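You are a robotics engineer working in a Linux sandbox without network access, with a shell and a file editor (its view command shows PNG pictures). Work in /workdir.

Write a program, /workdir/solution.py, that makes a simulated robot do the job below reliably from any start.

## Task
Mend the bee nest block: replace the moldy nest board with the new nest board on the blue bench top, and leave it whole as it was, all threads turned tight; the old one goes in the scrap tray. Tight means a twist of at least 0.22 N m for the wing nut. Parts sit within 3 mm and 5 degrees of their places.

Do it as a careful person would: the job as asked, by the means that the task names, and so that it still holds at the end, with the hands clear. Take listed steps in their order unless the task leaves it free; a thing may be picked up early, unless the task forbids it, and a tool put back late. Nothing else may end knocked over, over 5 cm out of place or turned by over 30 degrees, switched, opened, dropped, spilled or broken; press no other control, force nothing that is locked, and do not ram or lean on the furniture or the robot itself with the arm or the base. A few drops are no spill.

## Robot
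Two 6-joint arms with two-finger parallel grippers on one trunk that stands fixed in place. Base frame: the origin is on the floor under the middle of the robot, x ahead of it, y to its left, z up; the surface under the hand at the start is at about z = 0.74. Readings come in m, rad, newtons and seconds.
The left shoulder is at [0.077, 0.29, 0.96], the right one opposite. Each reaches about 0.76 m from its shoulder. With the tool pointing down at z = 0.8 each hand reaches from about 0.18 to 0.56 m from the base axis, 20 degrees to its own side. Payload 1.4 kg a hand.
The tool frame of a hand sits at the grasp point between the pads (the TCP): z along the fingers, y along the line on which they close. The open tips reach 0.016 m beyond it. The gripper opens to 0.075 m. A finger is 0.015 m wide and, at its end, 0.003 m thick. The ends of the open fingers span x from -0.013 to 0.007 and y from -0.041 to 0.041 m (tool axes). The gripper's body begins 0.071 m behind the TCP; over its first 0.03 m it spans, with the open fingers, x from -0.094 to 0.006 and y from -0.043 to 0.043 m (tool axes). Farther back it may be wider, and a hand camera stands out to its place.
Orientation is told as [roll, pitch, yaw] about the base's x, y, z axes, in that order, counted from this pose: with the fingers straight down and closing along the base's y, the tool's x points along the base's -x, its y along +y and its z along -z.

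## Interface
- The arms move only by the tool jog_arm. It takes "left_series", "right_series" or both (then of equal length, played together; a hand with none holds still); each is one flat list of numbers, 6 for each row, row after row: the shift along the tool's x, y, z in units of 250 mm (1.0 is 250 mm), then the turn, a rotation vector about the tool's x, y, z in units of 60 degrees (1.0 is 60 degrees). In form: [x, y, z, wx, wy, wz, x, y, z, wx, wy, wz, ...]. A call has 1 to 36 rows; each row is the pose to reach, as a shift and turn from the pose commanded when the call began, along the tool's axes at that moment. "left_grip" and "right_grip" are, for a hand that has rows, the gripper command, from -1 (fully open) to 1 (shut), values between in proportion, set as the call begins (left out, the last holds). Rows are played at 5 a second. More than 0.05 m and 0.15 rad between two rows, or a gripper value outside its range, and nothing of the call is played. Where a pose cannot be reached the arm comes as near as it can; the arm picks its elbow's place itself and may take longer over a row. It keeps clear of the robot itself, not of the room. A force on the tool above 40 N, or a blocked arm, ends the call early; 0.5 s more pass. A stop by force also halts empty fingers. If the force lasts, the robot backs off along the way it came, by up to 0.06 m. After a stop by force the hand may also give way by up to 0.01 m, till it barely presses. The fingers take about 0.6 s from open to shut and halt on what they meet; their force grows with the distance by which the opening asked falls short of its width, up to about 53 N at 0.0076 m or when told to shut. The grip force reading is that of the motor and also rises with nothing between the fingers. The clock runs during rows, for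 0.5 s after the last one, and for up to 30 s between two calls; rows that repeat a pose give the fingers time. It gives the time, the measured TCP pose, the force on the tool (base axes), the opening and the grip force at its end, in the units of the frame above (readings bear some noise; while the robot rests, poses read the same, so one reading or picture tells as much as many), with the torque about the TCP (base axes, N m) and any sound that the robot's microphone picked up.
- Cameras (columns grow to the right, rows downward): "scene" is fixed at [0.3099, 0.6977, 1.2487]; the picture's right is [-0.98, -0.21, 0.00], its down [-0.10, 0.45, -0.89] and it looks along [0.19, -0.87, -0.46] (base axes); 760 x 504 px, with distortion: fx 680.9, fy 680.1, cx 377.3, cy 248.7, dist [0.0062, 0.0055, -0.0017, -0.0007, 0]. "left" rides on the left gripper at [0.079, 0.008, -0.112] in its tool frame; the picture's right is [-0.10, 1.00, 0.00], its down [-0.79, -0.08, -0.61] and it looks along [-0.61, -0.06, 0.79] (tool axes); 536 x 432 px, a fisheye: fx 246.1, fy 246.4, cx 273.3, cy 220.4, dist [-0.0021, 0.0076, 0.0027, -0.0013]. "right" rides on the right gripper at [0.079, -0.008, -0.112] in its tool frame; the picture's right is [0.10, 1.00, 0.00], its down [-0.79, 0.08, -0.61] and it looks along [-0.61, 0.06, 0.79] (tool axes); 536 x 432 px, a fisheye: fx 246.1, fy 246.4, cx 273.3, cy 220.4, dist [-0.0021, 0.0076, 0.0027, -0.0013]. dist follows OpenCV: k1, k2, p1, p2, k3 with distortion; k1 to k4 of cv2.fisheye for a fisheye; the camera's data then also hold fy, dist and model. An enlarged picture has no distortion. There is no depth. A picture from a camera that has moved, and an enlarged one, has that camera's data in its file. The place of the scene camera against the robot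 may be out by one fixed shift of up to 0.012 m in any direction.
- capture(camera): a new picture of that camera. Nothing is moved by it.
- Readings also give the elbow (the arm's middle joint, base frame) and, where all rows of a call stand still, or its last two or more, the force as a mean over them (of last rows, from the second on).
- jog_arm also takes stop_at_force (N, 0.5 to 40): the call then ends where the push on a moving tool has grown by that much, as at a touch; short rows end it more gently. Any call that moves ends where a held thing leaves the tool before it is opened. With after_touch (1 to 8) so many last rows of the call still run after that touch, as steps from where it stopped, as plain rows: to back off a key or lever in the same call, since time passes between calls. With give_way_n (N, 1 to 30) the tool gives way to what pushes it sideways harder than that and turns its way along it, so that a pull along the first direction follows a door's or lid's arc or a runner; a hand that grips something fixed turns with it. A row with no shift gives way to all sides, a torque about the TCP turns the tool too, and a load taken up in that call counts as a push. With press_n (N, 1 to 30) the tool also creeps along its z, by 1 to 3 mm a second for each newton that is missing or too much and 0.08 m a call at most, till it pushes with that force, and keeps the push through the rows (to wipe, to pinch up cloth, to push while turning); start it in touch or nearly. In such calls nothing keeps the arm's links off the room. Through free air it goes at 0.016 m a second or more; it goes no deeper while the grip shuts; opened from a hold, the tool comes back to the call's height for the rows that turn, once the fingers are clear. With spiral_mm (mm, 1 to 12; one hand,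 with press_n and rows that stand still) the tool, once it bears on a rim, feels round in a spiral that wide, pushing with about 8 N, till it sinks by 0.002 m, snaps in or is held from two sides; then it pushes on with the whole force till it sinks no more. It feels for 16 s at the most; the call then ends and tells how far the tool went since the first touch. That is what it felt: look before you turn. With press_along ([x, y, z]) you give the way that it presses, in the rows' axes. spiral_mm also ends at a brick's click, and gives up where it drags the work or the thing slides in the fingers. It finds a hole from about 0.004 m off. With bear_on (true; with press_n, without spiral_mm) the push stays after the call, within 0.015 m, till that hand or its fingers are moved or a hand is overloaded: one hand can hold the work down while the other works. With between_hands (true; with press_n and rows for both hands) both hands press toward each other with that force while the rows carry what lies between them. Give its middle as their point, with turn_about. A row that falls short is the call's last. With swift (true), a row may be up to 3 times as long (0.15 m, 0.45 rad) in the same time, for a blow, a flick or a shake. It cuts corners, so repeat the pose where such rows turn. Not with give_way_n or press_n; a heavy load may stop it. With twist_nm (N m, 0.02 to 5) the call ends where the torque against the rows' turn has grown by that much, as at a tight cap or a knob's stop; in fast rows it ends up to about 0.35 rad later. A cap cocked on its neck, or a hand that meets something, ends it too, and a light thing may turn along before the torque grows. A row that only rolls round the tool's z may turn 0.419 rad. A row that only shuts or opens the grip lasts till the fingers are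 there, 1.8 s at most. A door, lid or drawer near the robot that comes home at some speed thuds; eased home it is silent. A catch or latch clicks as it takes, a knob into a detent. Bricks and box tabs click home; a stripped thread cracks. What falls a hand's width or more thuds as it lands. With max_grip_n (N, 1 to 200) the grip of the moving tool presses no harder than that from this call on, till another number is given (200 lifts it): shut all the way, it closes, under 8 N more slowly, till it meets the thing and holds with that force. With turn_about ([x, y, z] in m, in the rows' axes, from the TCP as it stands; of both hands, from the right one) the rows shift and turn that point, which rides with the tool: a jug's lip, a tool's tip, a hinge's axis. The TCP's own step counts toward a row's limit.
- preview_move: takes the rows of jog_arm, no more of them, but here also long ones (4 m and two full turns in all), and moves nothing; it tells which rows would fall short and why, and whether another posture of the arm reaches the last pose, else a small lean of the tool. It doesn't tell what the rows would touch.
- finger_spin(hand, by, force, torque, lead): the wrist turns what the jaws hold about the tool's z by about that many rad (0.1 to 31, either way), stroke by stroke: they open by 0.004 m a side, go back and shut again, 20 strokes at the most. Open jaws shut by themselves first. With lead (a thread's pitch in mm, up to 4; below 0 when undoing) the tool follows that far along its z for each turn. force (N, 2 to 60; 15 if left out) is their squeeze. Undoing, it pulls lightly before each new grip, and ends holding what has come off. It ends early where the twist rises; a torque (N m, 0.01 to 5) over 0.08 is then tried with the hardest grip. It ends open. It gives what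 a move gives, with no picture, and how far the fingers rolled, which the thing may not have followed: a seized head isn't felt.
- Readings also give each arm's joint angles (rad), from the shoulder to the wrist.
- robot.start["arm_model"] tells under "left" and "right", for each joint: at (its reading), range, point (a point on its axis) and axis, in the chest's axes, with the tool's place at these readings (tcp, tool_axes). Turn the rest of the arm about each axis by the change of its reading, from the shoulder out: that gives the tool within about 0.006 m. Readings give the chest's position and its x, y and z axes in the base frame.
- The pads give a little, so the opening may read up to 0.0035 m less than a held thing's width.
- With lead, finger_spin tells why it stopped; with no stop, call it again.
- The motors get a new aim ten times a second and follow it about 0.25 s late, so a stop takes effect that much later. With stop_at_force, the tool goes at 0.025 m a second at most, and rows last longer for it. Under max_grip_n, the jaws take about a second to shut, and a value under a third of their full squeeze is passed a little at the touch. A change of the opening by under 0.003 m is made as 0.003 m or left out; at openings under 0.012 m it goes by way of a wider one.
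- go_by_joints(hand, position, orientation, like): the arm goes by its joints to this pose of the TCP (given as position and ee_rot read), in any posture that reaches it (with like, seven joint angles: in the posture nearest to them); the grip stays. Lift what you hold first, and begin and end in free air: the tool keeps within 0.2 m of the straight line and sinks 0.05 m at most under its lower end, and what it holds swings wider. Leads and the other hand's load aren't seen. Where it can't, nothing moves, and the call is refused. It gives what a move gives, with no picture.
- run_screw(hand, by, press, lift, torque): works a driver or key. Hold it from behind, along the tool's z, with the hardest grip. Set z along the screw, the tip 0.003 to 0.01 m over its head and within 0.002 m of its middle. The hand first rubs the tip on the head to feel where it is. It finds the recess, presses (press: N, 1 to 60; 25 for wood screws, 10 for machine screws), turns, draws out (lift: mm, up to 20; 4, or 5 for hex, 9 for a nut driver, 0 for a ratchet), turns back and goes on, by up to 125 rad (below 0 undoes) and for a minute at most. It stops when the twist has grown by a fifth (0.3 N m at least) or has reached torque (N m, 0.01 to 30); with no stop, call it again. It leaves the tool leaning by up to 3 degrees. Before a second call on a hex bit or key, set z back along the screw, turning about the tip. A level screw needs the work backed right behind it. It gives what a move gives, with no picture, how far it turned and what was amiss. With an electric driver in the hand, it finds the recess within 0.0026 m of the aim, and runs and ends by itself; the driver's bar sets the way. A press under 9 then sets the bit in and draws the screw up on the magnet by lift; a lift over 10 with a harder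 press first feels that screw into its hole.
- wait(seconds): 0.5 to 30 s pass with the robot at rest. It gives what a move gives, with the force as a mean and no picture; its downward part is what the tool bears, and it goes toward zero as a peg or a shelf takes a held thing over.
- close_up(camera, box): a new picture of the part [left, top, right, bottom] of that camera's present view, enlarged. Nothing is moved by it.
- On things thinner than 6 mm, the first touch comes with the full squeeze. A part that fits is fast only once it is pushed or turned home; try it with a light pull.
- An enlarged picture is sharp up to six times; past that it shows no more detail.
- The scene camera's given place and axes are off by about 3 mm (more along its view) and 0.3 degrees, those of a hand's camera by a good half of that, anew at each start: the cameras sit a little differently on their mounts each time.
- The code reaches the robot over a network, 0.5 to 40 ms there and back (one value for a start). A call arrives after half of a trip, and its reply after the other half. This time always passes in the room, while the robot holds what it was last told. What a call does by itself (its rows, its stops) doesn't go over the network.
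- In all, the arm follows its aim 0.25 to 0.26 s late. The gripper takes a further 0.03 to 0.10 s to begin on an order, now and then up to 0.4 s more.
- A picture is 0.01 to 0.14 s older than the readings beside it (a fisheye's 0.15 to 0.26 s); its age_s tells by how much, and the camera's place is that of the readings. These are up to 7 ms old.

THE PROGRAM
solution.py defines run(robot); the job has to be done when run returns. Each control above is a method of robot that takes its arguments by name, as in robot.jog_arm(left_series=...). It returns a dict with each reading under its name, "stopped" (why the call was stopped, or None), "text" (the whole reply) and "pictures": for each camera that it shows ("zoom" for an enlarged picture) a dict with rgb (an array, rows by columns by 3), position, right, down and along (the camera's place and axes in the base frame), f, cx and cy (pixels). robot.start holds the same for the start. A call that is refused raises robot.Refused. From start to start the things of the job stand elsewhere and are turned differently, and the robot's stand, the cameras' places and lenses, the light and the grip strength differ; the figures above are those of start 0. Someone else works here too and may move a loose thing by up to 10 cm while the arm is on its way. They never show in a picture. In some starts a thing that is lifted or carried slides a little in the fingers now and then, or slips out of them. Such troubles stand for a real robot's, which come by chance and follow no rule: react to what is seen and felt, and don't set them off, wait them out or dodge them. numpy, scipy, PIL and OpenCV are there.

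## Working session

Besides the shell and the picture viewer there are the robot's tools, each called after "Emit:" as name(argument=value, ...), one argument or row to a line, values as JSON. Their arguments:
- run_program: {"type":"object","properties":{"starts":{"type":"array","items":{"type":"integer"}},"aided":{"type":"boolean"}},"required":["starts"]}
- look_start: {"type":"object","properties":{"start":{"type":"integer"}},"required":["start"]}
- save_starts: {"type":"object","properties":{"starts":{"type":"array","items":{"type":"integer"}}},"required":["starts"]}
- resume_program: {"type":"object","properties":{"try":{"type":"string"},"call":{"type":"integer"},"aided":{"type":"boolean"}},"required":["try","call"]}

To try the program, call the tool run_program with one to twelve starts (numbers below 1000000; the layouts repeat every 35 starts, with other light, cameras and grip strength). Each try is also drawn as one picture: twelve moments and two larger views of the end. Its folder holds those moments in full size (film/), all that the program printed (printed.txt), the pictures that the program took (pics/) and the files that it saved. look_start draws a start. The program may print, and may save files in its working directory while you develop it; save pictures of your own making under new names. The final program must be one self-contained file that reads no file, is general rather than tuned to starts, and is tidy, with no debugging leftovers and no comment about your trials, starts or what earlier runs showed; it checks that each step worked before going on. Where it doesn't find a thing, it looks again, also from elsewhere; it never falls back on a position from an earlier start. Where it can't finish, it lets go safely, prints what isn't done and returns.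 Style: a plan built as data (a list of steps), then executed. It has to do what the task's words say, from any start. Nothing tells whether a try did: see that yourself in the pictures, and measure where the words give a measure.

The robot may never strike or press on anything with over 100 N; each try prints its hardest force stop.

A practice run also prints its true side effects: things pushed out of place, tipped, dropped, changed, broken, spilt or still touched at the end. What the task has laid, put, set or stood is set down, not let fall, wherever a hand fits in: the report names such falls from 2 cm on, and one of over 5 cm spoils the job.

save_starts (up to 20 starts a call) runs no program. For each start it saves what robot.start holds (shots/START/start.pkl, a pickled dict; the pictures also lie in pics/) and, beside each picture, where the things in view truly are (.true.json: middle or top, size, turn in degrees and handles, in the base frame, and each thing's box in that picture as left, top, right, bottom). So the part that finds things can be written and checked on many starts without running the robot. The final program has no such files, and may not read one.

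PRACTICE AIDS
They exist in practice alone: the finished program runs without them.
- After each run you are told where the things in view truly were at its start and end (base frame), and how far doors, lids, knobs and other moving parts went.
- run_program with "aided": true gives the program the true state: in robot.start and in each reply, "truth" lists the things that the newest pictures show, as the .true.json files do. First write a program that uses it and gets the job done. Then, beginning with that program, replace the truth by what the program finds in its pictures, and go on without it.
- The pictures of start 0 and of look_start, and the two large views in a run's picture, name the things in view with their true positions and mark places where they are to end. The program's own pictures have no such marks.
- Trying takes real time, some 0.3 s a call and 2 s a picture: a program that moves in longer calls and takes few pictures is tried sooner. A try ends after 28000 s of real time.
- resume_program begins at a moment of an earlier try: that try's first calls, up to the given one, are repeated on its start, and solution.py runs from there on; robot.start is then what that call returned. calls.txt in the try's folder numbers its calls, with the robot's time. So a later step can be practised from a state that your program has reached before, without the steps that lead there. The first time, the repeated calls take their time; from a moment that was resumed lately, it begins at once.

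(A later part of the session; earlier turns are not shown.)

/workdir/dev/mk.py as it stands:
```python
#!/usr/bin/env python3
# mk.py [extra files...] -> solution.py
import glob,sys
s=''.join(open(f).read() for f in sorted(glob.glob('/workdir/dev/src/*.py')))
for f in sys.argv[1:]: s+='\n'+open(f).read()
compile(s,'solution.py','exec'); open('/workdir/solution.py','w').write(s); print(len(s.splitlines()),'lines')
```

Emit:
run_program(
  starts=[187,188,189,190,191,192,193,194,195,196,197,198],
)

```text
start 187: the program ran to its end; ended at 725 s after 487 calls; force stops 0; side effects: none; picture: runs/031_start187/film.png
truly, at the start (base frame, m): nest board middle [0.455, -0.065, 0.769], turned -30.0 degrees; nest board middle [0.455, -0.065, 0.784], turned -30.0 degrees; nest board middle [0.429, 0.157, 0.747], turned 154.0 degrees; nest board middle [0.455, -0.065, 0.814], turned -30.0 degrees; nest board middle [0.455, -0.065, 0.829], turned -30.0 degrees; roof board middle [0.455, -0.065, 0.845], turned -30.0 degrees; wing nut middle [0.426, -0.115, 0.862], turned -30.0 degrees; wing nut middle [0.484, -0.015, 0.862], turned -30.0 degrees; moldy nest board middle [0.455, -0.065, 0.799], turned -30.0 degrees; scrap tray top [0.407, -0.334, 0.744], turned -70.0 degrees; scrap tray middle [0.407, -0.334, 0.751], turned -70.0 degrees; nest block foot middle [0.455, -0.065, 0.804], turned -30.0 degrees; escape cone middle [0.32, -0.5, 0.766], turned -90.0 degrees; escape cone middle [0.32, -0.57, 0.766], turned -90.0 degrees; short batten middle [0.507, -0.527, 0.749], turned 0.0 degrees
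truly, at the end (base frame, m): nest board middle [0.406, -0.067, 0.769], turned -29.0 degrees; nest board middle [0.406, -0.067, 0.784], turned -29.0 degrees; nest board middle [0.438, 0.097, 0.747], turned -111.0 degrees; nest board middle [0.577, -0.428, 0.778], turned -71.0 degrees; nest board middle [0.577, -0.428, 0.763], turned -71.0 degrees; roof board middle [0.576, -0.427, 0.748], turned -71.0 degrees; wing nut middle [0.337, -0.226, 0.749], turned -60.0 degrees; wing nut middle [0.3, 0.089, 0.749], turned -60.0 degrees; moldy nest board middle [0.407, -0.338, 0.751], turned -70.0 degrees; scrap tray top [0.407, -0.334, 0.744], turned -70.0 degrees; escape cone middle [0.32, -0.5, 0.766], turned -90.0 degrees; escape cone middle [0.32, -0.57, 0.766], turned -90.0 degrees; mini hive roof middle [0.37, 0.55, 0.755], turned -90.0 degrees; scrap tray middle [0.407, -0.334, 0.751], turned -70.0 degrees; frame feeder middle [0.55, 0.432, 0.795], turned -90.0 degrees; mini frame middle [0.55, 0.477, 0.795], turned -90.0 degrees
done: find the things on the bench
done: tell which board is moldy
done: note where the block stands
done: bring the block within easy reach
done: take off wing nut 1
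done: take off wing nut 2
done: lay the roof aside
done: lay nest board 5 aside
done: lay nest board 4 aside
done: put the moldy board in the scrap tray
trying to put the new nest board on the block: the block is not where it was
trying to put the new nest board on the block: the block is not where it was
trying to put the new nest board on the block: the block is not where it was
trying to put the new nest board on the block: the block is not where it was
trying to put the new nest board on the block: the block is not where it was
trying to put the new nest board on the block: the block is not where it was
trying to put the new nest board on the block: the block is not where it was
trying to put the new nest board on the block: the block is not where it was
trying to put the new nest board on the block: the block is not where it was
trying to put the new nest board on the block: the block is not where it was
trying to put the new nest board on the block: the block is not where it was
trying to put the new nest board on the block: the block is not where it was
not done: put the new nest board on the block; put nest board 4 on the block; put nest board 5 on the block; put the roof on the block; screw wing nut 1 on; screw wing nut 2 on; tighten wing nut 1; tighten wing nut 2; check that wing nut 1 is still tight; check that wing nut 2 is still tight; put the block back in its place; look the block over
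done: take the hands away
The nest block is not mended.

start 188: the program ran to its end; ended at 1289 s after 783 calls; force stops 0; side effects: none; picture: runs/031_start188/film.png
truly, at the start (base frame, m): nest board middle [0.405, 0.085, 0.769], turned -30.0 degrees; nest board middle [0.405, 0.085, 0.784], turned -30.0 degrees; nest board middle [0.441, 0.246, 0.747], turned -96.0 degrees; nest board middle [0.405, 0.085, 0.814], turned -30.0 degrees; nest board middle [0.405, 0.085, 0.829], turned -30.0 degrees; roof board middle [0.405, 0.085, 0.845], turned -30.0 degrees; wing nut middle [0.376, 0.035, 0.862], turned -30.0 degrees; wing nut middle [0.434, 0.135, 0.862], turned -30.0 degrees; moldy nest board middle [0.405, 0.085, 0.799], turned -30.0 degrees; scrap tray top [0.366, -0.144, 0.744], turned -73.0 degrees; scrap tray middle [0.366, -0.144, 0.751], turned -73.0 degrees; nest block foot middle [0.405, 0.085, 0.804], turned -30.0 degrees; escape cone middle [0.27, -0.35, 0.766], turned -90.0 degrees; escape cone middle [0.27, -0.42, 0.766], turned -90.0 degrees; short batten middle [0.457, -0.377, 0.749], turned 0.0 degrees
truly, at the end (base frame, m): nest board middle [0.405, 0.086, 0.769], turned -30.0 degrees; nest board middle [0.405, 0.086, 0.784], turned -30.0 degrees; nest board middle [0.405, 0.086, 0.799], turned 150.0 degrees; nest board middle [0.405, 0.086, 0.814], turned -30.0 degrees; nest board middle [0.405, 0.086, 0.829], turned -30.0 degrees; roof board middle [0.405, 0.086, 0.844], turned -30.0 degrees; wing nut middle [0.376, 0.036, 0.862], turned 26.0 degrees; wing nut middle [0.433, 0.136, 0.862], turned 48.0 degrees; moldy nest board middle [0.364, -0.145, 0.751], turned -73.0 degrees; scrap tray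 top [0.366, -0.144, 0.744], turned -73.0 degrees; escape cone middle [0.27, -0.42, 0.766], turned -90.0 degrees; escape cone middle [0.27, -0.35, 0.766], turned -90.0 degrees; short batten middle [0.457, -0.43, 0.749], turned 0.0 degrees; short batten middle [0.457, -0.377, 0.749], turned 0.0 degrees; mini hive roof middle [0.32, 0.7, 0.755], turned -90.0 degrees; frame feeder middle [0.5, 0.582, 0.795], turned -90.0 degrees
done: find the things on the bench
done: tell which board is moldy
done: note where the block stands
done: bring the block within easy reach
done: take off wing nut 1
done: take off wing nut 2
done: lay the roof aside
done: lay nest board 5 aside
done: lay nest board 4 aside
done: put the moldy board in the scrap tray
done: put the new nest board on the block
done: put nest board 4 on the block
done: put nest board 5 on the block
done: put the roof on the block
done: screw wing nut 1 on
done: screw wing nut 2 on
done: tighten wing nut 1
done: tighten wing nut 2
done: check that wing nut 1 is still tight
done: check that wing nut 2 is still tight
done: put the block back in its place
done: look the block over
done: take the hands away
The nest block is mended.

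start 189: the program ran to its end; ended at 1596 s after 945 calls; force stops 0; side effects: none; picture: runs/031_start189/film.png
truly, at the start (base frame, m): nest board middle [0.505, 0.085, 0.769], turned -30.0 degrees; nest board middle [0.505, 0.085, 0.784], turned -30.0 degrees; nest board middle [0.451, 0.322, 0.747], turned 76.0 degrees; nest board middle [0.505, 0.085, 0.814], turned -30.0 degrees; nest board middle [0.505, 0.085, 0.829], turned -30.0 degrees; roof board middle [0.505, 0.085, 0.845], turned -30.0 degrees; wing nut middle [0.476, 0.035, 0.862], turned -30.0 degrees; wing nut middle [0.534, 0.135, 0.862], turned -30.0 degrees; moldy nest board middle [0.505, 0.085, 0.799], turned -30.0 degrees; escape cone middle [0.37, -0.35, 0.766], turned -90.0 degrees; nest block foot middle [0.505, 0.085, 0.804], turned -30.0 degrees; scrap tray middle [0.537, -0.199, 0.751], turned -92.0 degrees; escape cone middle [0.37, -0.42, 0.766], turned -90.0 degrees
truly, at the end (base frame, m): nest board middle [0.504, 0.085, 0.769], turned -30.0 degrees; nest board middle [0.504, 0.085, 0.784], turned -30.0 degrees; nest board middle [0.505, 0.085, 0.799], turned 150.0 degrees; nest board middle [0.505, 0.085, 0.814], turned -30.0 degrees; nest board middle [0.504, 0.085, 0.829], turned -30.0 degrees; roof board middle [0.505, 0.085, 0.844], turned -30.0 degrees; wing nut middle [0.476, 0.034, 0.862], turned 35.0 degrees; wing nut middle [0.534, 0.135, 0.862], turned 59.0 degrees; moldy nest board middle [0.537, -0.198, 0.751], turned -92.0 degrees; scrap tray top [0.537, -0.199, 0.744], turned -92.0 degrees; escape cone middle [0.37, -0.42, 0.766], turned -90.0 degrees; escape cone middle [0.37, -0.35, 0.766], turned -90.0 degrees; short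 batten middle [0.557, -0.43, 0.749], turned 0.0 degrees; long batten middle [0.347, -0.735, 0.749], turned -90.0 degrees; short batten middle [0.557, -0.377, 0.749], turned 0.0 degrees; mini hive roof middle [0.42, 0.7, 0.755], turned -90.0 degrees
done: find the things on the bench
done: tell which board is moldy
done: note where the block stands
done: bring the block within easy reach
done: take off wing nut 1
done: take off wing nut 2
done: lay the roof aside
done: lay nest board 5 aside
done: lay nest board 4 aside
done: put the moldy board in the scrap tray
trying to put the new nest board on the block: the new nest board is not where it was
done: put the new nest board on the block
done: put nest board 4 on the block
done: put nest board 5 on the block
done: put the roof on the block
done: screw wing nut 1 on
done: screw wing nut 2 on
done: tighten wing nut 1
done: tighten wing nut 2
done: check that wing nut 1 is still tight
done: check that wing nut 2 is still tight
done: put the block back in its place
done: look the block over
done: take the hands away
The nest block is mended.

start 190: the program ran to its end; ended at 1666 s after 979 calls; force stops 0; side effects: none; picture: runs/031_start190/film.png
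truly, at the start (base frame, m): nest board middle [0.455, -0.015, 0.769], turned -30.0 degrees; nest board middle [0.455, -0.015, 0.784], turned -30.0 degrees; nest board middle [0.548, 0.159, 0.747], turned -108.0 degrees; nest board middle [0.455, -0.015, 0.814], turned -30.0 degrees; nest board middle [0.455, -0.015, 0.829], turned -30.0 degrees; roof board middle [0.455, -0.015, 0.845], turned -30.0 degrees; wing nut middle [0.426, -0.065, 0.862], turned -30.0 degrees; wing nut middle [0.484, 0.035, 0.862], turned -30.0 degrees; moldy nest board middle [0.455, -0.015, 0.799], turned -30.0 degrees; scrap tray top [0.427, -0.261, 0.744], turned -95.0 degrees; nest block foot middle [0.455, -0.015, 0.804], turned -30.0 degrees; scrap tray middle [0.427, -0.261, 0.751], turned -95.0 degrees; escape cone middle [0.32, -0.45, 0.766], turned -90.0 degrees
truly, at the end (base frame, m): nest board middle [0.454, -0.014, 0.769], turned -30.0 degrees; nest board middle [0.454, -0.014, 0.784], turned -30.0 degrees; nest board middle [0.454, -0.013, 0.799], turned 150.0 degrees; nest board middle [0.454, -0.013, 0.814], turned -30.0 degrees; nest board middle [0.454, -0.014, 0.829], turned -30.0 degrees; roof board middle [0.454, -0.014, 0.844], turned -30.0 degrees; wing nut middle [0.426, -0.065, 0.862], turned -84.0 degrees; wing nut middle [0.483, 0.036, 0.862], turned 39.0 degrees; moldy nest board middle [0.428, -0.262, 0.751], turned -95.0 degrees; scrap tray top [0.427, -0.261, 0.744], turned -95.0 degrees; escape cone middle [0.32, -0.45, 0.766], turned -90.0 degrees; escape cone middle [0.32, -0.52, 0.766], turned -90.0 degrees; mini hive roof middle [0.37, 0.6, 0.755], turned -90.0 degrees; scrap tray middle [0.427, -0.261, 0.751], turned -95.0 degrees; frame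 feeder middle [0.55, 0.482, 0.795], turned -90.0 degrees; mini frame middle [0.55, 0.527, 0.795], turned -90.0 degrees
done: find the things on the bench
done: tell which board is moldy
done: note where the block stands
done: bring the block within easy reach
done: take off wing nut 1
done: take off wing nut 2
done: lay the roof aside
done: lay nest board 5 aside
done: lay nest board 4 aside
done: put the moldy board in the scrap tray
trying to put the new nest board on the block: the block is not where it was
done: put the new nest board on the block
done: put nest board 4 on the block
done: put nest board 5 on the block
done: put the roof on the block
done: screw wing nut 1 on
done: screw wing nut 2 on
done: tighten wing nut 1
done: tighten wing nut 2
done: check that wing nut 1 is still tight
done: check that wing nut 2 is still tight
done: put the block back in its place
done: look the block over
done: take the hands away
The nest block is mended.

start 191: the program ran to its end; ended at 1387 s after 871 calls; force stops 0; side effects: none; picture: runs/031_start191/film.png
truly, at the start (base frame, m): nest board middle [0.505, 0.135, 0.769], turned -30.0 degrees; nest board middle [0.505, 0.135, 0.784], turned -30.0 degrees; nest board middle [0.605, 0.367, 0.747], turned -86.0 degrees; nest board middle [0.505, 0.135, 0.814], turned -30.0 degrees; nest board middle [0.505, 0.135, 0.829], turned -30.0 degrees; roof board middle [0.505, 0.135, 0.845], turned -30.0 degrees; wing nut middle [0.476, 0.085, 0.862], turned -30.0 degrees; wing nut middle [0.534, 0.185, 0.862], turned -30.0 degrees; moldy nest board middle [0.505, 0.135, 0.799], turned -30.0 degrees; scrap tray top [0.469, -0.144, 0.744], turned -68.0 degrees; nest block foot middle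 [0.505, 0.135, 0.804], turned -30.0 degrees; scrap tray middle [0.469, -0.144, 0.751], turned -68.0 degrees; escape cone middle [0.37, -0.3, 0.766], turned -90.0 degrees; escape cone middle [0.37, -0.37, 0.766], turned -90.0 degrees
truly, at the end (base frame, m): nest board middle [0.505, 0.136, 0.769], turned -30.0 degrees; nest board middle [0.505, 0.136, 0.784], turned -30.0 degrees; nest board middle [0.505, 0.136, 0.799], turned -30.0 degrees; nest board middle [0.505, 0.136, 0.814], turned -30.0 degrees; nest board middle [0.505, 0.135, 0.829], turned -30.0 degrees; roof board middle [0.505, 0.135, 0.844], turned -30.0 degrees; wing nut middle [0.476, 0.086, 0.862], turned 31.0 degrees; wing nut middle [0.534, 0.186, 0.862], turned 60.0 degrees; moldy nest board middle [0.462, -0.147, 0.751], turned -68.0 degrees; scrap tray top [0.469, -0.144, 0.744], turned -68.0 degrees; escape cone middle [0.37, -0.37, 0.766], turned -90.0 degrees; escape cone middle [0.37, -0.3, 0.766], turned -90.0 degrees; long batten middle [0.347, -0.685, 0.749], turned -90.0 degrees; long batten middle [0.4, -0.685, 0.749], turned -90.0 degrees; short batten middle [0.557, -0.38, 0.749], turned 0.0 degrees; short batten middle [0.557, -0.327, 0.749], turned 0.0 degrees
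done: find the things on the bench
done: tell which board is moldy
done: note where the block stands
done: bring the block within easy reach
done: take off wing nut 1
done: take off wing nut 2
done: lay the roof aside
done: lay nest board 5 aside
done: lay nest board 4 aside
done: put the moldy board in the scrap tray
done: put the new nest board on the block
done: put nest board 4 on the block
done: put nest board 5 on the block
done: put the roof on the block
done: screw wing nut 1 on
done: screw wing nut 2 on
done: tighten wing nut 1
done: tighten wing nut 2
done: check that wing nut 1 is still tight
done: check that wing nut 2 is still tight
done: put the block back in its place
done: look the block over
done: take the hands away
The nest block is mended.

start 192: the program ran to its end; ended at 1407 s after 869 calls; force stops 0; side effects: none; picture: runs/031_start192/film.png
truly, at the start (base frame, m): nest board middle [0.455, 0.085, 0.769], turned -30.0 degrees; nest board middle [0.455, 0.085, 0.784], turned -30.0 degrees; nest board middle [0.5, 0.267, 0.747], turned 76.0 degrees; nest board middle [0.455, 0.085, 0.814], turned -30.0 degrees; nest board middle [0.455, 0.085, 0.829], turned -30.0 degrees; roof board middle [0.455, 0.085, 0.845], turned -30.0 degrees; wing nut middle [0.426, 0.035, 0.862], turned -30.0 degrees; wing nut middle [0.484, 0.135, 0.862], turned -30.0 degrees; moldy nest board middle [0.455, 0.085, 0.799], turned -30.0 degrees; scrap tray top [0.507, -0.14, 0.744], turned -84.0 degrees; nest block foot middle [0.455, 0.085, 0.804], turned -30.0 degrees; scrap tray middle [0.507, -0.14, 0.751], turned -84.0 degrees; escape cone middle [0.32, -0.35, 0.766], turned -90.0 degrees; escape cone middle [0.32, -0.42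, 0.766], turned -90.0 degrees
truly, at the end (base frame, m): nest board middle [0.456, 0.086, 0.769], turned -30.0 degrees; nest board middle [0.456, 0.086, 0.784], turned -30.0 degrees; nest board middle [0.456, 0.086, 0.799], turned -30.0 degrees; nest board middle [0.456, 0.086, 0.814], turned -30.0 degrees; nest board middle [0.456, 0.086, 0.829], turned -30.0 degrees; roof board middle [0.456, 0.086, 0.844], turned -30.0 degrees; wing nut middle [0.427, 0.036, 0.862], turned 25.0 degrees; wing nut middle [0.485, 0.136, 0.862], turned 27.0 degrees; moldy nest board middle [0.502, -0.143, 0.751], turned -84.0 degrees; scrap tray top [0.507, -0.14, 0.744], turned -84.0 degrees; escape cone middle [0.32, -0.42, 0.766], turned -90.0 degrees; escape cone middle [0.32, -0.35, 0.766], turned -90.0 degrees; short batten middle [0.507, -0.43, 0.749], turned 0.0 degrees; short batten middle [0.507, -0.377, 0.749], turned 0.0 degrees; long batten middle [0.297, -0.735, 0.749], turned -90.0 degrees; mini hive roof middle [0.37, 0.7, 0.755], turned -90.0 degrees
done: find the things on the bench
done: tell which board is moldy
done: note where the block stands
done: bring the block within easy reach
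done: take off wing nut 1
trying to take off wing nut 2: the left arm stopped short: stopped in row 29 (left hand): the held thing left the tool; the commanded pose is now the measured one
done: take off wing nut 2
done: lay the roof aside
done: lay nest board 5 aside
done: lay nest board 4 aside
done: put the moldy board in the scrap tray
done: put the new nest board on the block
done: put nest board 4 on the block
done: put nest board 5 on the block
done: put the roof on the block
done: screw wing nut 1 on
done: screw wing nut 2 on
done: tighten wing nut 1
done: tighten wing nut 2
done: check that wing nut 1 is still tight
done: check that wing nut 2 is still tight
done: put the block back in its place
done: look the block over
done: take the hands away
The nest block is mended.

start 193: the program ran to its end; ended at 1306 s after 786 calls; force stops 0; side effects: none; picture: runs/031_start193/film.png
truly, at the start (base frame, m): nest board middle [0.505, 0.135, 0.769], turned -30.0 degrees; nest board middle [0.505, 0.135, 0.784], turned -30.0 degrees; nest board middle [0.458, 0.361, 0.747], turned 8.0 degrees; nest board middle [0.505, 0.135, 0.814], turned -30.0 degrees; nest board middle [0.505, 0.135, 0.829], turned -30.0 degrees; roof board middle [0.505, 0.135, 0.845], turned -30.0 degrees; wing nut middle [0.476, 0.085, 0.862], turned -30.0 degrees; wing nut middle [0.534, 0.185, 0.862], turned -30.0 degrees; moldy nest board middle [0.505, 0.135, 0.799], turned -30.0 degrees; scrap tray top [0.478, -0.116, 0.744], turned -109.0 degrees; nest block foot middle [0.505, 0.135, 0.804], turned -30.0 degrees; scrap tray middle [0.478, -0.116, 0.751], turned -109.0 degrees; escape cone middle [0.37, -0.3, 0.766], turned -90.0 degrees; escape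 cone middle [0.37, -0.37, 0.766], turned -90.0 degrees
truly, at the end (base frame, m): nest board middle [0.504, 0.135, 0.769], turned -30.0 degrees; nest board middle [0.504, 0.135, 0.784], turned -30.0 degrees; nest board middle [0.504, 0.134, 0.799], turned -30.0 degrees; nest board middle [0.504, 0.135, 0.814], turned -30.0 degrees; nest board middle [0.504, 0.134, 0.829], turned -30.0 degrees; roof board middle [0.504, 0.135, 0.844], turned -30.0 degrees; wing nut middle [0.476, 0.085, 0.862], turned 37.0 degrees; wing nut middle [0.534, 0.185, 0.862], turned 51.0 degrees; moldy nest board middle [0.467, -0.114, 0.751], turned -109.0 degrees; scrap tray top [0.478, -0.116, 0.744], turned -109.0 degrees; escape cone middle [0.37, -0.37, 0.766], turned -90.0 degrees; escape cone middle [0.37, -0.3, 0.766], turned -90.0 degrees; long batten middle [0.347, -0.685, 0.749], turned -90.0 degrees; long batten middle [0.4, -0.685, 0.749], turned -90.0 degrees; short batten middle [0.557, -0.38, 0.749], turned 0.0 degrees; short batten middle [0.557, -0.327, 0.749], turned 0.0 degrees
done: find the things on the bench
done: tell which board is moldy
done: note where the block stands
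done: bring the block within easy reach
done: take off wing nut 1
done: take off wing nut 2
done: lay the roof aside
done: lay nest board 5 aside
done: lay nest board 4 aside
done: put the moldy board in the scrap tray
done: put the new nest board on the block
done: put nest board 4 on the block
done: put nest board 5 on the block
done: put the roof on the block
done: screw wing nut 1 on
done: screw wing nut 2 on
done: tighten wing nut 1
done: tighten wing nut 2
done: check that wing nut 1 is still tight
done: check that wing nut 2 is still tight
done: put the block back in its place
done: look the block over
done: take the hands away
The nest block is mended.

start 194: the program ran to its end; ended at 1422 s after 866 calls; force stops 0; side effects: none; picture: runs/031_start194/film.png
truly, at the start (base frame, m): nest board middle [0.405, -0.015, 0.769], turned -30.0 degrees; nest board middle [0.405, -0.015, 0.784], turned -30.0 degrees; nest board middle [0.39, 0.189, 0.747], turned 30.0 degrees; nest board middle [0.405, -0.015, 0.814], turned -30.0 degrees; nest board middle [0.405, -0.015, 0.829], turned -30.0 degrees; roof board middle [0.405, -0.015, 0.845], turned -30.0 degrees; wing nut middle [0.376, -0.065, 0.862], turned -30.0 degrees; wing nut middle [0.434, 0.035, 0.862], turned -30.0 degrees; moldy nest board middle [0.405, -0.015, 0.799], turned -30.0 degrees; scrap tray top [0.525, -0.27, 0.744], turned -79.0 degrees; nest block foot middle [0.405, -0.015, 0.804], turned -30.0 degrees; scrap tray middle [0.525, -0.27, 0.751], turned -79.0 degrees; escape cone middle [0.27, -0.45, 0.766], turned -90.0 degrees; escape cone middle [0.27, -0.52, 0.766], turned -90.0 degrees; short batten middle [0.457, -0.477, 0.749], turned 0.0 degrees
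truly, at the end (base frame, m): nest board middle [0.406, -0.015, 0.769], turned -30.0 degrees; nest board middle [0.406, -0.015, 0.784], turned -30.0 degrees; nest board middle [0.406, -0.014, 0.799], turned -30.0 degrees; nest board middle [0.406, -0.014, 0.814], turned -30.0 degrees; nest board middle [0.406, -0.014, 0.829], turned -30.0 degrees; roof board middle [0.406, -0.015, 0.844], turned -30.0 degrees; wing nut middle [0.378, -0.065, 0.862], turned 105.0 degrees; wing nut middle [0.436, 0.035, 0.862], turned -148.0 degrees; moldy nest board middle [0.525, -0.269, 0.751], turned -79.0 degrees; scrap tray top [0.525, -0.27, 0.744], turned -79.0 degrees; escape cone middle [0.27, -0.45, 0.766], turned -90.0 degrees; escape cone middle [0.27, -0.52, 0.766], turned -90.0 degrees; mini hive roof middle [0.32, 0.6, 0.755], turned -90.0 degrees; short batten middle [0.457, -0.477, 0.749], turned 0.0 degrees; frame feeder middle [0.5, 0.482, 0.795], turned -90.0 degrees; mini frame middle [0.5, 0.527, 0.795], turned -90.0 degrees
done: find the things on the bench
done: tell which board is moldy
done: note where the block stands
done: bring the block within easy reach
done: take off wing nut 1
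done: take off wing nut 2
done: lay the roof aside
done: lay nest board 5 aside
done: lay nest board 4 aside
done: put the moldy board in the scrap tray
done: put the new nest board on the block
done: put nest board 4 on the block
done: put nest board 5 on the block
done: put the roof on the block
done: screw wing nut 1 on
done: screw wing nut 2 on
done: tighten wing nut 1
done: tighten wing nut 2
done: check that wing nut 1 is still tight
done: check that wing nut 2 is still tight
done: put the block back in its place
done: look the block over
done: take the hands away
The nest block is mended.

start 195: the program ran to its end; ended at 1459 s after 865 calls; force stops 0; side effects: none; picture: runs/031_start195/film.png
truly, at the start (base frame, m): nest board middle [0.405, -0.015, 0.769], turned -30.0 degrees; nest board middle [0.405, -0.015, 0.784], turned -30.0 degrees; nest board middle [0.475, 0.204, 0.747], turned 112.0 degrees; nest board middle [0.405, -0.015, 0.814], turned -30.0 degrees; nest board middle [0.405, -0.015, 0.829], turned -30.0 degrees; roof board middle [0.405, -0.015, 0.845], turned -30.0 degrees; wing nut middle [0.376, -0.065, 0.862], turned -30.0 degrees; wing nut middle [0.434, 0.035, 0.862], turned -30.0 degrees; moldy nest board middle [0.405, -0.015, 0.799], turned -30.0 degrees; scrap tray top [0.492, -0.267, 0.744], turned -108.0 degrees; nest block foot middle [0.405, -0.015, 0.804], turned -30.0 degrees; scrap tray middle [0.492, -0.267, 0.751], turned -108.0 degrees; escape cone middle [0.27, -0.45, 0.766], turned -90.0 degrees
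truly, at the end (base frame, m): nest board middle [0.405, -0.014, 0.769], turned -30.0 degrees; nest board middle [0.405, -0.014, 0.784], turned -30.0 degrees; nest board middle [0.405, -0.013, 0.799], turned -30.0 degrees; nest board middle [0.405, -0.013, 0.814], turned -30.0 degrees; nest board middle [0.405, -0.013, 0.829], turned -30.0 degrees; roof board middle [0.405, -0.013, 0.844], turned -30.0 degrees; wing nut middle [0.376, -0.064, 0.862], turned 105.0 degrees; wing nut middle [0.434, 0.036, 0.862], turned 32.0 degrees; moldy nest board middle [0.494, -0.267, 0.751], turned -108.0 degrees; scrap tray top [0.492, -0.267, 0.744], turned -108.0 degrees; escape cone middle [0.27, -0.45, 0.766], turned -90.0 degrees; escape cone middle [0.27, -0.52, 0.766], turned -90.0 degrees; mini hive roof middle [0.32, 0.6, 0.755], turned -90.0 degrees; short batten middle [0.457, -0.477, 0.749], turned 0.0 degrees; frame feeder middle [0.5, 0.482, 0.795], turned -90.0 degrees; mini frame middle [0.5, 0.527, 0.795], turned -90.0 degrees
done: find the things on the bench
done: tell which board is moldy
done: note where the block stands
done: bring the block within easy reach
done: take off wing nut 1
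done: take off wing nut 2
done: lay the roof aside
done: lay nest board 5 aside
done: lay nest board 4 aside
done: put the moldy board in the scrap tray
done: put the new nest board on the block
done: put nest board 4 on the block
done: put nest board 5 on the block
done: put the roof on the block
done: screw wing nut 1 on
done: screw wing nut 2 on
done: tighten wing nut 1
done: tighten wing nut 2
done: check that wing nut 1 is still tight
done: check that wing nut 2 is still tight
done: put the block back in its place
done: look the block over
done: take the hands away
The nest block is mended.

start 196: the program ran to its end; ended at 1339 s after 815 calls; force stops 0; side effects: none; picture: runs/031_start196/film.png
truly, at the start (base frame, m): nest board middle [0.355, 0.085, 0.769], turned -30.0 degrees; nest board middle [0.355, 0.085, 0.784], turned -30.0 degrees; nest board middle [0.348, 0.283, 0.747], turned -56.0 degrees; nest board middle [0.355, 0.085, 0.814], turned -30.0 degrees; nest board middle [0.355, 0.085, 0.829], turned -30.0 degrees; roof board middle [0.355, 0.085, 0.845], turned -30.0 degrees; wing nut middle [0.326, 0.035, 0.862], turned -30.0 degrees; wing nut middle [0.384, 0.135, 0.862], turned -30.0 degrees; moldy nest board middle [0.355, 0.085, 0.799], turned -30.0 degrees; scrap tray top [0.456, -0.143, 0.744], turned -89.0 degrees; nest block foot middle [0.355, 0.085, 0.804], turned -30.0 degrees; scrap tray middle [0.456, -0.143, 0.751], turned -89.0 degrees; escape cone middle [0.22, -0.35, 0.766], turned -90.0 degrees; leaflet middle [0.695, 0.115, 0.873], turned -85.0 degrees; frame feeder middle [0.45, 0.582, 0.795], turned -90.0 degrees; short batten middle [0.407, -0.377, 0.749], turned 0.0 degrees
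truly, at the end (base frame, m): nest board middle [0.355, 0.086, 0.769], turned -30.0 degrees; nest board middle [0.355, 0.086, 0.784], turned -30.0 degrees; nest board middle [0.355, 0.086, 0.799], turned -30.0 degrees; nest board middle [0.355, 0.087, 0.814], turned -30.0 degrees; nest board middle [0.355, 0.087, 0.829], turned -30.0 degrees; roof board middle [0.355, 0.086, 0.844], turned -30.0 degrees; wing nut middle [0.327, 0.036, 0.862], turned 23.0 degrees; wing nut middle [0.384, 0.136, 0.862], turned 42.0 degrees; moldy nest board middle [0.456, -0.147, 0.751], turned -89.0 degrees; scrap tray top [0.456, -0.143, 0.744], turned -89.0 degrees; escape cone middle [0.22, -0.42, 0.766], turned -90.0 degrees; escape cone middle [0.22, -0.35, 0.766], turned -90.0 degrees; short batten middle [0.407, -0.43, 0.749], turned 0.0 degrees; short batten middle [0.407, -0.377, 0.749], turned 0.0 degrees; frame feeder middle [0.45, 0.582, 0.795], turned -90.0 degrees; mini frame middle [0.45, 0.627, 0.795], turned -90.0 degrees
done: find the things on the bench
done: tell which board is moldy
done: note where the block stands
done: bring the block within easy reach
done: take off wing nut 1
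done: take off wing nut 2
done: lay the roof aside
done: lay nest board 5 aside
done: lay nest board 4 aside
done: put the moldy board in the scrap tray
done: put the new nest board on the block
done: put nest board 4 on the block
done: put nest board 5 on the block
done: put the roof on the block
done: screw wing nut 1 on
done: screw wing nut 2 on
done: tighten wing nut 1
done: tighten wing nut 2
done: check that wing nut 1 is still tight
done: check that wing nut 2 is still tight
done: put the block back in its place
done: look the block over
done: take the hands away
The nest block is mended.

start 197: the program ran to its end; ended at 1393 s after 1011 calls; force stops 0; side effects: none; picture: runs/031_start197/film.png
truly, at the start (base frame, m): nest board middle [0.455, -0.065, 0.769], turned -30.0 degrees; nest board middle [0.455, -0.065, 0.784], turned -30.0 degrees; nest board middle [0.525, 0.107, 0.747], turned 106.0 degrees; nest board middle [0.455, -0.065, 0.814], turned -30.0 degrees; nest board middle [0.455, -0.065, 0.829], turned -30.0 degrees; roof board middle [0.455, -0.065, 0.845], turned -30.0 degrees; wing nut middle [0.426, -0.115, 0.862], turned -30.0 degrees; wing nut middle [0.484, -0.015, 0.862], turned -30.0 degrees; moldy nest board middle [0.455, -0.065, 0.799], turned -30.0 degrees; scrap tray top [0.419, -0.304, 0.744], turned -110.0 degrees; scrap tray middle [0.419, -0.304, 0.751], turned -110.0 degrees; nest block foot middle [0.455, -0.065, 0.804], turned -30.0 degrees; escape cone middle [0.32, -0.5, 0.766], turned -90.0 degrees; escape cone middle [0.32, -0.57, 0.766], turned -90.0 degrees; short batten middle [0.507, -0.527, 0.749], turned 0.0 degrees
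truly, at the end (base frame, m): nest board middle [0.413, -0.089, 0.769], turned -24.0 degrees; nest board middle [0.413, -0.089, 0.784], turned -24.0 degrees; nest board middle [0.412, -0.089, 0.799], turned 156.0 degrees; nest board middle [0.412, -0.089, 0.814], turned -24.0 degrees; nest board middle [0.412, -0.089, 0.829], turned -24.0 degrees; roof board middle [0.413, -0.088, 0.845], turned -24.0 degrees; wing nut middle [0.484, -0.136, 0.746], turned -116.0 degrees; wing nut middle [0.436, -0.036, 0.862], turned 117.0 degrees; moldy nest board middle [0.418, -0.306, 0.751], turned -110.0 degrees; scrap tray top [0.419, -0.304, 0.744], turned -110.0 degrees; escape cone middle [0.32, -0.5, 0.766], turned -90.0 degrees; escape cone middle [0.32, -0.57, 0.766], turned -90.0 degrees; mini hive roof middle [0.37, 0.55, 0.755], turned -90.0 degrees; scrap tray middle [0.419, -0.304, 0.751], turned -110.0 degrees; mini frame middle [0.55, 0.477, 0.795], turned -90.0 degrees; frame feeder middle [0.55, 0.432, 0.795], turned -90.0 degrees
done: find the things on the bench
done: tell which board is moldy
done: note where the block stands
done: bring the block within easy reach
done: take off wing nut 1
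done: take off wing nut 2
trying to lay the roof aside: the right arm stopped short: stopped in row 6 (right hand): the held thing left the tool; the commanded pose is now the measured one
done: lay the roof aside
done: lay nest board 5 aside
done: lay nest board 4 aside
done: put the moldy board in the scrap tray
done: put the new nest board on the block
done: put nest board 4 on the block
done: put nest board 5 on the block
done: put the roof on the block
done: screw wing nut 1 on
trying to screw wing nut 2 on: the right arm stopped short: stopped in row 10 (right hand): the held thing left the tool; the commanded pose is now the measured one
trying to screw wing nut 2 on: cannot find wing nut 2
trying to screw wing nut 2 on: cannot find wing nut 2
trying to screw wing nut 2 on: no hand can get at wing nut 2
trying to screw wing nut 2 on: no hand can get at wing nut 2
trying to screw wing nut 2 on: no hand can get at wing nut 2
trying to screw wing nut 2 on: no hand can get at wing nut 2
trying to screw wing nut 2 on: no hand can get at wing nut 2
trying to screw wing nut 2 on: no hand can get at wing nut 2
trying to screw wing nut 2 on: no hand can get at wing nut 2
trying to screw wing nut 2 on: no hand can get at wing nut 2
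trying to screw wing nut 2 on: no hand can get at wing nut 2
not done: screw wing nut 2 on; tighten wing nut 1; tighten wing nut 2; check that wing nut 1 is still tight; check that wing nut 2 is still tight; put the block back in its place; look the block over
done: take the hands away
The nest block is not mended.

start 198: the program ran to its end; ended at 1427 s after 873 calls; force stops 0; side effects: none; picture: runs/031_start198/film.png
truly, at the start (base frame, m): nest board middle [0.455, 0.085, 0.769], turned -30.0 degrees; nest board middle [0.455, 0.085, 0.784], turned -30.0 degrees; nest board middle [0.388, 0.389, 0.747], turned -160.0 degrees; nest board middle [0.455, 0.085, 0.814], turned -30.0 degrees; nest board middle [0.455, 0.085, 0.829], turned -30.0 degrees; roof board middle [0.455, 0.085, 0.845], turned -30.0 degrees; wing nut middle [0.426, 0.035, 0.862], turned -30.0 degrees; wing nut middle [0.484, 0.135, 0.862], turned -30.0 degrees; moldy nest board middle [0.455, 0.085, 0.799], turned -30.0 degrees; scrap tray top [0.453, -0.123, 0.744], turned -86.0 degrees; scrap tray middle [0.453, -0.123, 0.751], turned -86.0 degrees; nest block foot middle [0.455, 0.085, 0.804], turned -30.0 degrees; escape cone middle [0.32, -0.35, 0.766], turned -90.0 degrees; escape cone middle [0.32, -0.42, 0.766], turned -90.0 degrees
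truly, at the end (base frame, m): nest board middle [0.455, 0.087, 0.769], turned -30.0 degrees; nest board middle [0.455, 0.086, 0.784], turned -30.0 degrees; nest board middle [0.455, 0.086, 0.799], turned 150.0 degrees; nest board middle [0.455, 0.087, 0.814], turned -30.0 degrees; nest board middle [0.455, 0.087, 0.829], turned -30.0 degrees; roof board middle [0.455, 0.087, 0.844], turned -30.0 degrees; wing nut middle [0.426, 0.036, 0.862], turned 37.0 degrees; wing nut middle [0.484, 0.137, 0.862], turned 47.0 degrees; moldy nest board middle [0.452, -0.123, 0.751], turned -86.0 degrees; scrap tray top [0.453, -0.123, 0.744], turned -86.0 degrees; escape cone middle [0.32, -0.42, 0.766], turned -90.0 degrees; escape cone middle [0.32, -0.35, 0.766], turned -90.0 degrees; short batten middle [0.507, -0.43, 0.749], turned 0.0 degrees; short batten middle [0.507, -0.377, 0.749], turned 0.0 degrees; long batten middle [0.297, -0.735, 0.749], turned -90.0 degrees; mini hive roof middle [0.37, 0.7, 0.755], turned -90.0 degrees
done: find the things on the bench
done: tell which board is moldy
done: note where the block stands
done: bring the block within easy reach
done: take off wing nut 1
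done: take off wing nut 2
done: lay the roof aside
done: lay nest board 5 aside
done: lay nest board 4 aside
done: put the moldy board in the scrap tray
done: put the new nest board on the block
done: put nest board 4 on the block
done: put nest board 5 on the block
done: put the roof on the block
done: screw wing nut 1 on
done: screw wing nut 2 on
done: tighten wing nut 1
done: tighten wing nut 2
done: check that wing nut 1 is still tight
done: check that wing nut 2 is still tight
done: put the block back in its place
done: look the block over
done: take the hands away
The nest block is mended.
```

```bash
cd /workdir/runs/031_start187; ls pics | grep -v json | tail -n 70 | tr '\n' ' '; echo; sed -n 385,440p calls.txt | awk '{printf "%s:%s ",$1,$4}'; ls /workdir/dev/*.py | tr '\n' ' '
```

```text
417_zoom.png 418_zoom.png 420_zoom.png 421_zoom.png 422_zoom.png 426_right.png 427_zoom.png 428_zoom.png 429_zoom.png 430_zoom.png 431_zoom.png 433_zoom.png 434_zoom.png 435_zoom.png 439_right.png 440_zoom.png 441_zoom.png 442_zoom.png 443_zoom.png 444_zoom.png 445_zoom.png 446_zoom.png 448_zoom.png 449_zoom.png 450_zoom.png 454_right.png 455_zoom.png 457_zoom.png 458_zoom.png 459_zoom.png 464_right.png 465_zoom.png 466_zoom.png 468_zoom.png 469_zoom.png 470_zoom.png 474_right.png 475_zoom.png 477_zoom.png 478_zoom.png 479_zoom.png 483_right.png 484_zoom.png 485_zoom.png 487_zoom.png 488_zoom.png 489_zoom.png 493_right.png 494_zoom.png 496_zoom.png 497_zoom.png 498_zoom.png 502_right.png 503_zoom.png 505_zoom.png 506_zoom.png 507_zoom.png 512_right.png 513_zoom.png 514_zoom.png 515_zoom.png 516_zoom.png 517_zoom.png 518_zoom.png 519_zoom.png 521_zoom.png 522_zoom.png 523_zoom.png 528_zoom.png 535_zoom.png 
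385:jog_arm 386:close_up 387:close_up 388:close_up 389:jog_arm 390:jog_arm 391:jog_arm 392:capture 393:close_up 394:close_up 395:close_up 396:close_up 397:close_up 398:close_up 399:close_up 400:jog_arm 401:close_up 402:close_up 403:close_up 404:jog_arm 405:jog_arm 406:jog_arm 407:capture 408:close_up 409:jog_arm 410:close_up 411:close_up 412:close_up 413:jog_arm 414:jog_arm 415:jog_arm 416:capture 417:close_up 418:close_up 419:jog_arm 420:close_up 421:close_up 422:close_up 423:jog_arm 424:jog_arm 425:jog_arm 426:capture 427:close_up 428:jog_arm 429:close_up 430:close_up 431:close_up 432:jog_arm 433:jog_arm 434:jog_arm 435:capture 436:close_up 437:close_up 438:jog_arm 439:close_up 440:close_up /workdir/dev/a.py /workdir/dev/an1.py /workdir/dev/an2.py /workdir/dev/an3.py /workdir/dev/an4.py /workdir/dev/an5.py /workdir/dev/an6.py /workdir/dev/an7.py /workdir/dev/an8.py /workdir/dev/an9.py /workdir/dev/c1.py /workdir/dev/c2.py /workdir/dev/c3.py /workdir/dev/c4.py /workdir/dev/c5.py /workdir/dev/c6.py /workdir/dev/e1.py /workdir/dev/e2.py /workdir/dev/e3.py /workdir/dev/e4.py /workdir/dev/e5.py /workdir/dev/e6.py /workdir/dev/ed.py /workdir/dev/kin.py /workdir/dev/lib.py /workdir/dev/log.py /workdir/dev/mk.py /workdir/dev/mm.py /workdir/dev/mont.py /workdir/dev/n1.py /workdir/dev/n2.py /workdir/dev/n3.py /workdir/dev/p1.py /workdir/dev/plot.py /workdir/dev/q1.py /workdir/dev/q2.py /workdir/dev/q3.py /workdir/dev/r1.py /workdir/dev/r2.py /workdir/dev/r3.py /workdir/dev/r4.py /workdir/dev/r5.py /workdir/dev/r6.py /workdir/dev/r7.py /workdir/dev/rep.py /workdir/dev/solution_12of12.py /workdir/dev/solution_35of36.py /workdir/dev/t1.py /workdir/dev/t2.py /workdir/dev/t3.py /workdir/dev/t4.py /workdir/dev/t5.py /workdir/dev/t6.py /workdir/dev/t_scene.py /workdir/dev/tab.py /workdir/dev/vis0.py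 /workdir/dev/x1.py /workdir/dev/x2.py /workdir/dev/x3.py /workdir/dev/x4.py /workdir/dev/x5.py /workdir/dev/x6.py /workdir/dev/x7.py /workdir/dev/xlib.py 
```

View /workdir/runs/031_start187/film.png

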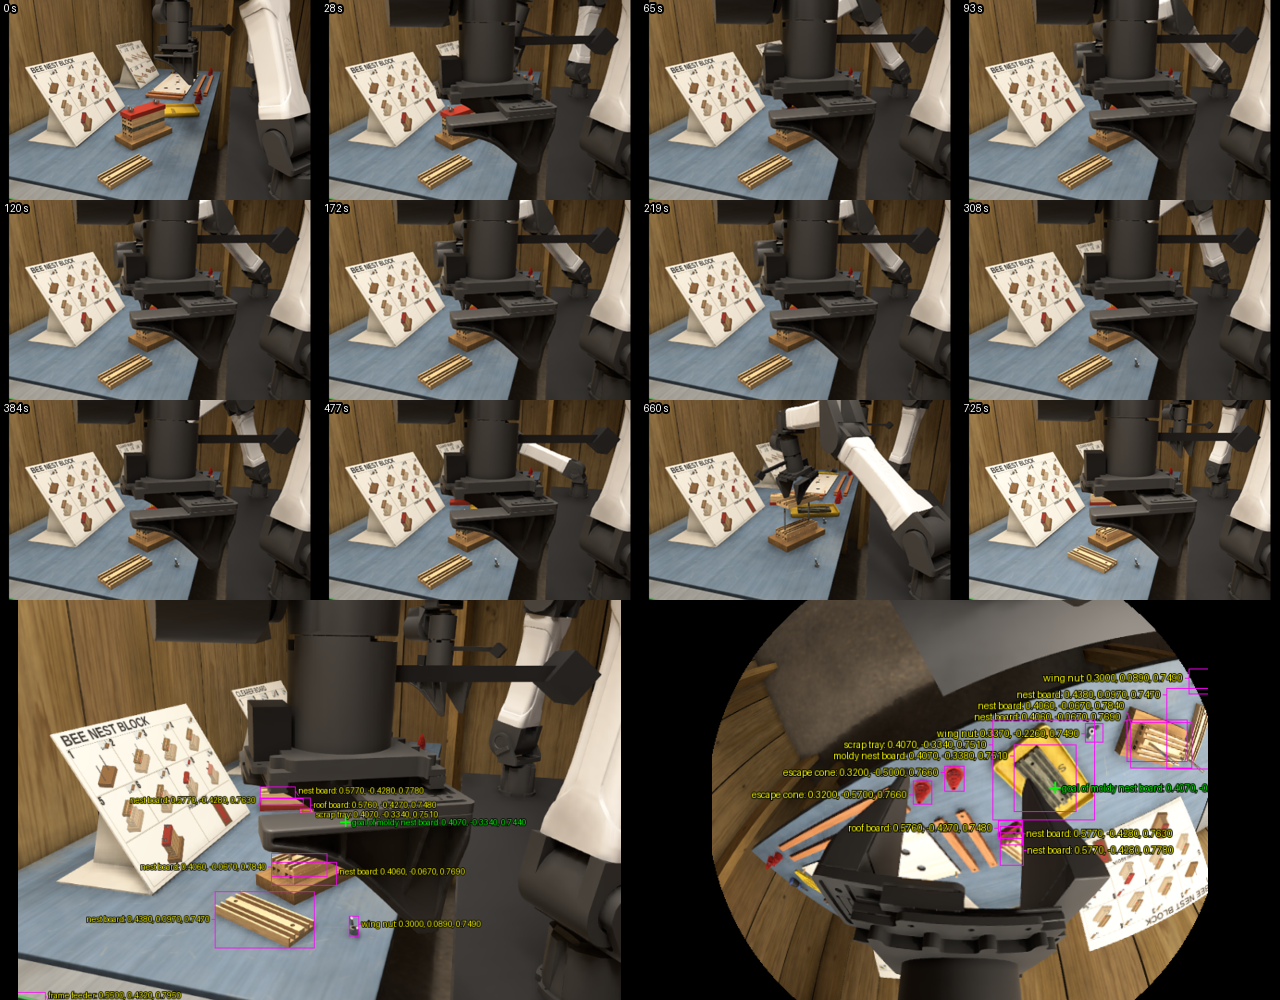

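```bash
cd /workdir/runs/031_start187/pics; python3 -c "
import cv2,numpy as np
ims=[cv2.resize(cv2.imread(f),(420,420)) for f in ('420_zoom.png','421_zoom.png','422_zoom.png')]
cv2.imwrite('/workdir/dev/m.png',np.hstack(ims))"; cd /workdir/dev; cp /workdir/solution.py solution_10of12.py; cat rep.py; python3 mk.py log.py
```

```text
# replay helpers
import sys,os; sys.path.insert(0,'/workdir/dev')
from lib import *
import builtins
class Stop(BaseException): pass
class Run:
    def __init__(s,name):
        s.dir=f'/workdir/runs/{name}'; s.R=pickle.load(open(s.dir+'/replies.pkl','rb'))
        s.files=sorted(glob.glob(s.dir+'/pics/*.png'),key=lambda f:int(os.path.basename(f).split('_')[0]))
        s.bysum={}; s.next=0
    def rgb(s,total,cam):
        while total not in s.bysum and s.next<len(s.files):
            f=s.files[s.next]; s.next+=1; s.bysum[int(cv2.imread(f).sum(dtype=np.int64))]=f
        return cv2.imread(s.bysum[total])[...,::-1].copy()
    def reply(s,k):
        name,args,rep=s.R[k]
        if isinstance(rep,str) or k==0: return rep
        rep=dict(rep); rep['pictures']={c:({**p,'rgb':s.rgb(p['sum'],c)} if name in('capture','close_up') else p) for c,p in rep['pictures'].items()}
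        return rep
    def picture(s,k): return Picture(list(s.reply(k)['pictures'].values())[0])
    def replay(s,upto,source=None,hook=None):
        """runs the try's own program up to a call; gives its globals"""
        run=s
        class Robot:
            class Refused(Exception): pass
            start=run.R[0][2]; k=0
            def __getattr__(r,name):
                def call(**a):
                    r.k+=1
                    if r.k>upto or r.k>=len(run.R): raise Stop()
                    if run.R[r.k][0]!=name: builtins.print('diverged at',r.k,name,run.R[r.k][0]); raise Stop()
                    rep=run.reply(r.k)
                    if isinstance(rep,str): raise r.Refused(rep)
                    return rep
                return call
        G={}; exec(compile(source or open(s.dir+'/solution.py').read(),'sol','exec'),G)
        G['_G'].update(replay=True,logname='/tmp/replay_log.txt')
        if hook: hook(G)
        try: G['run'](Robot())
        except Stop: pass
        return G
2167 lines
```

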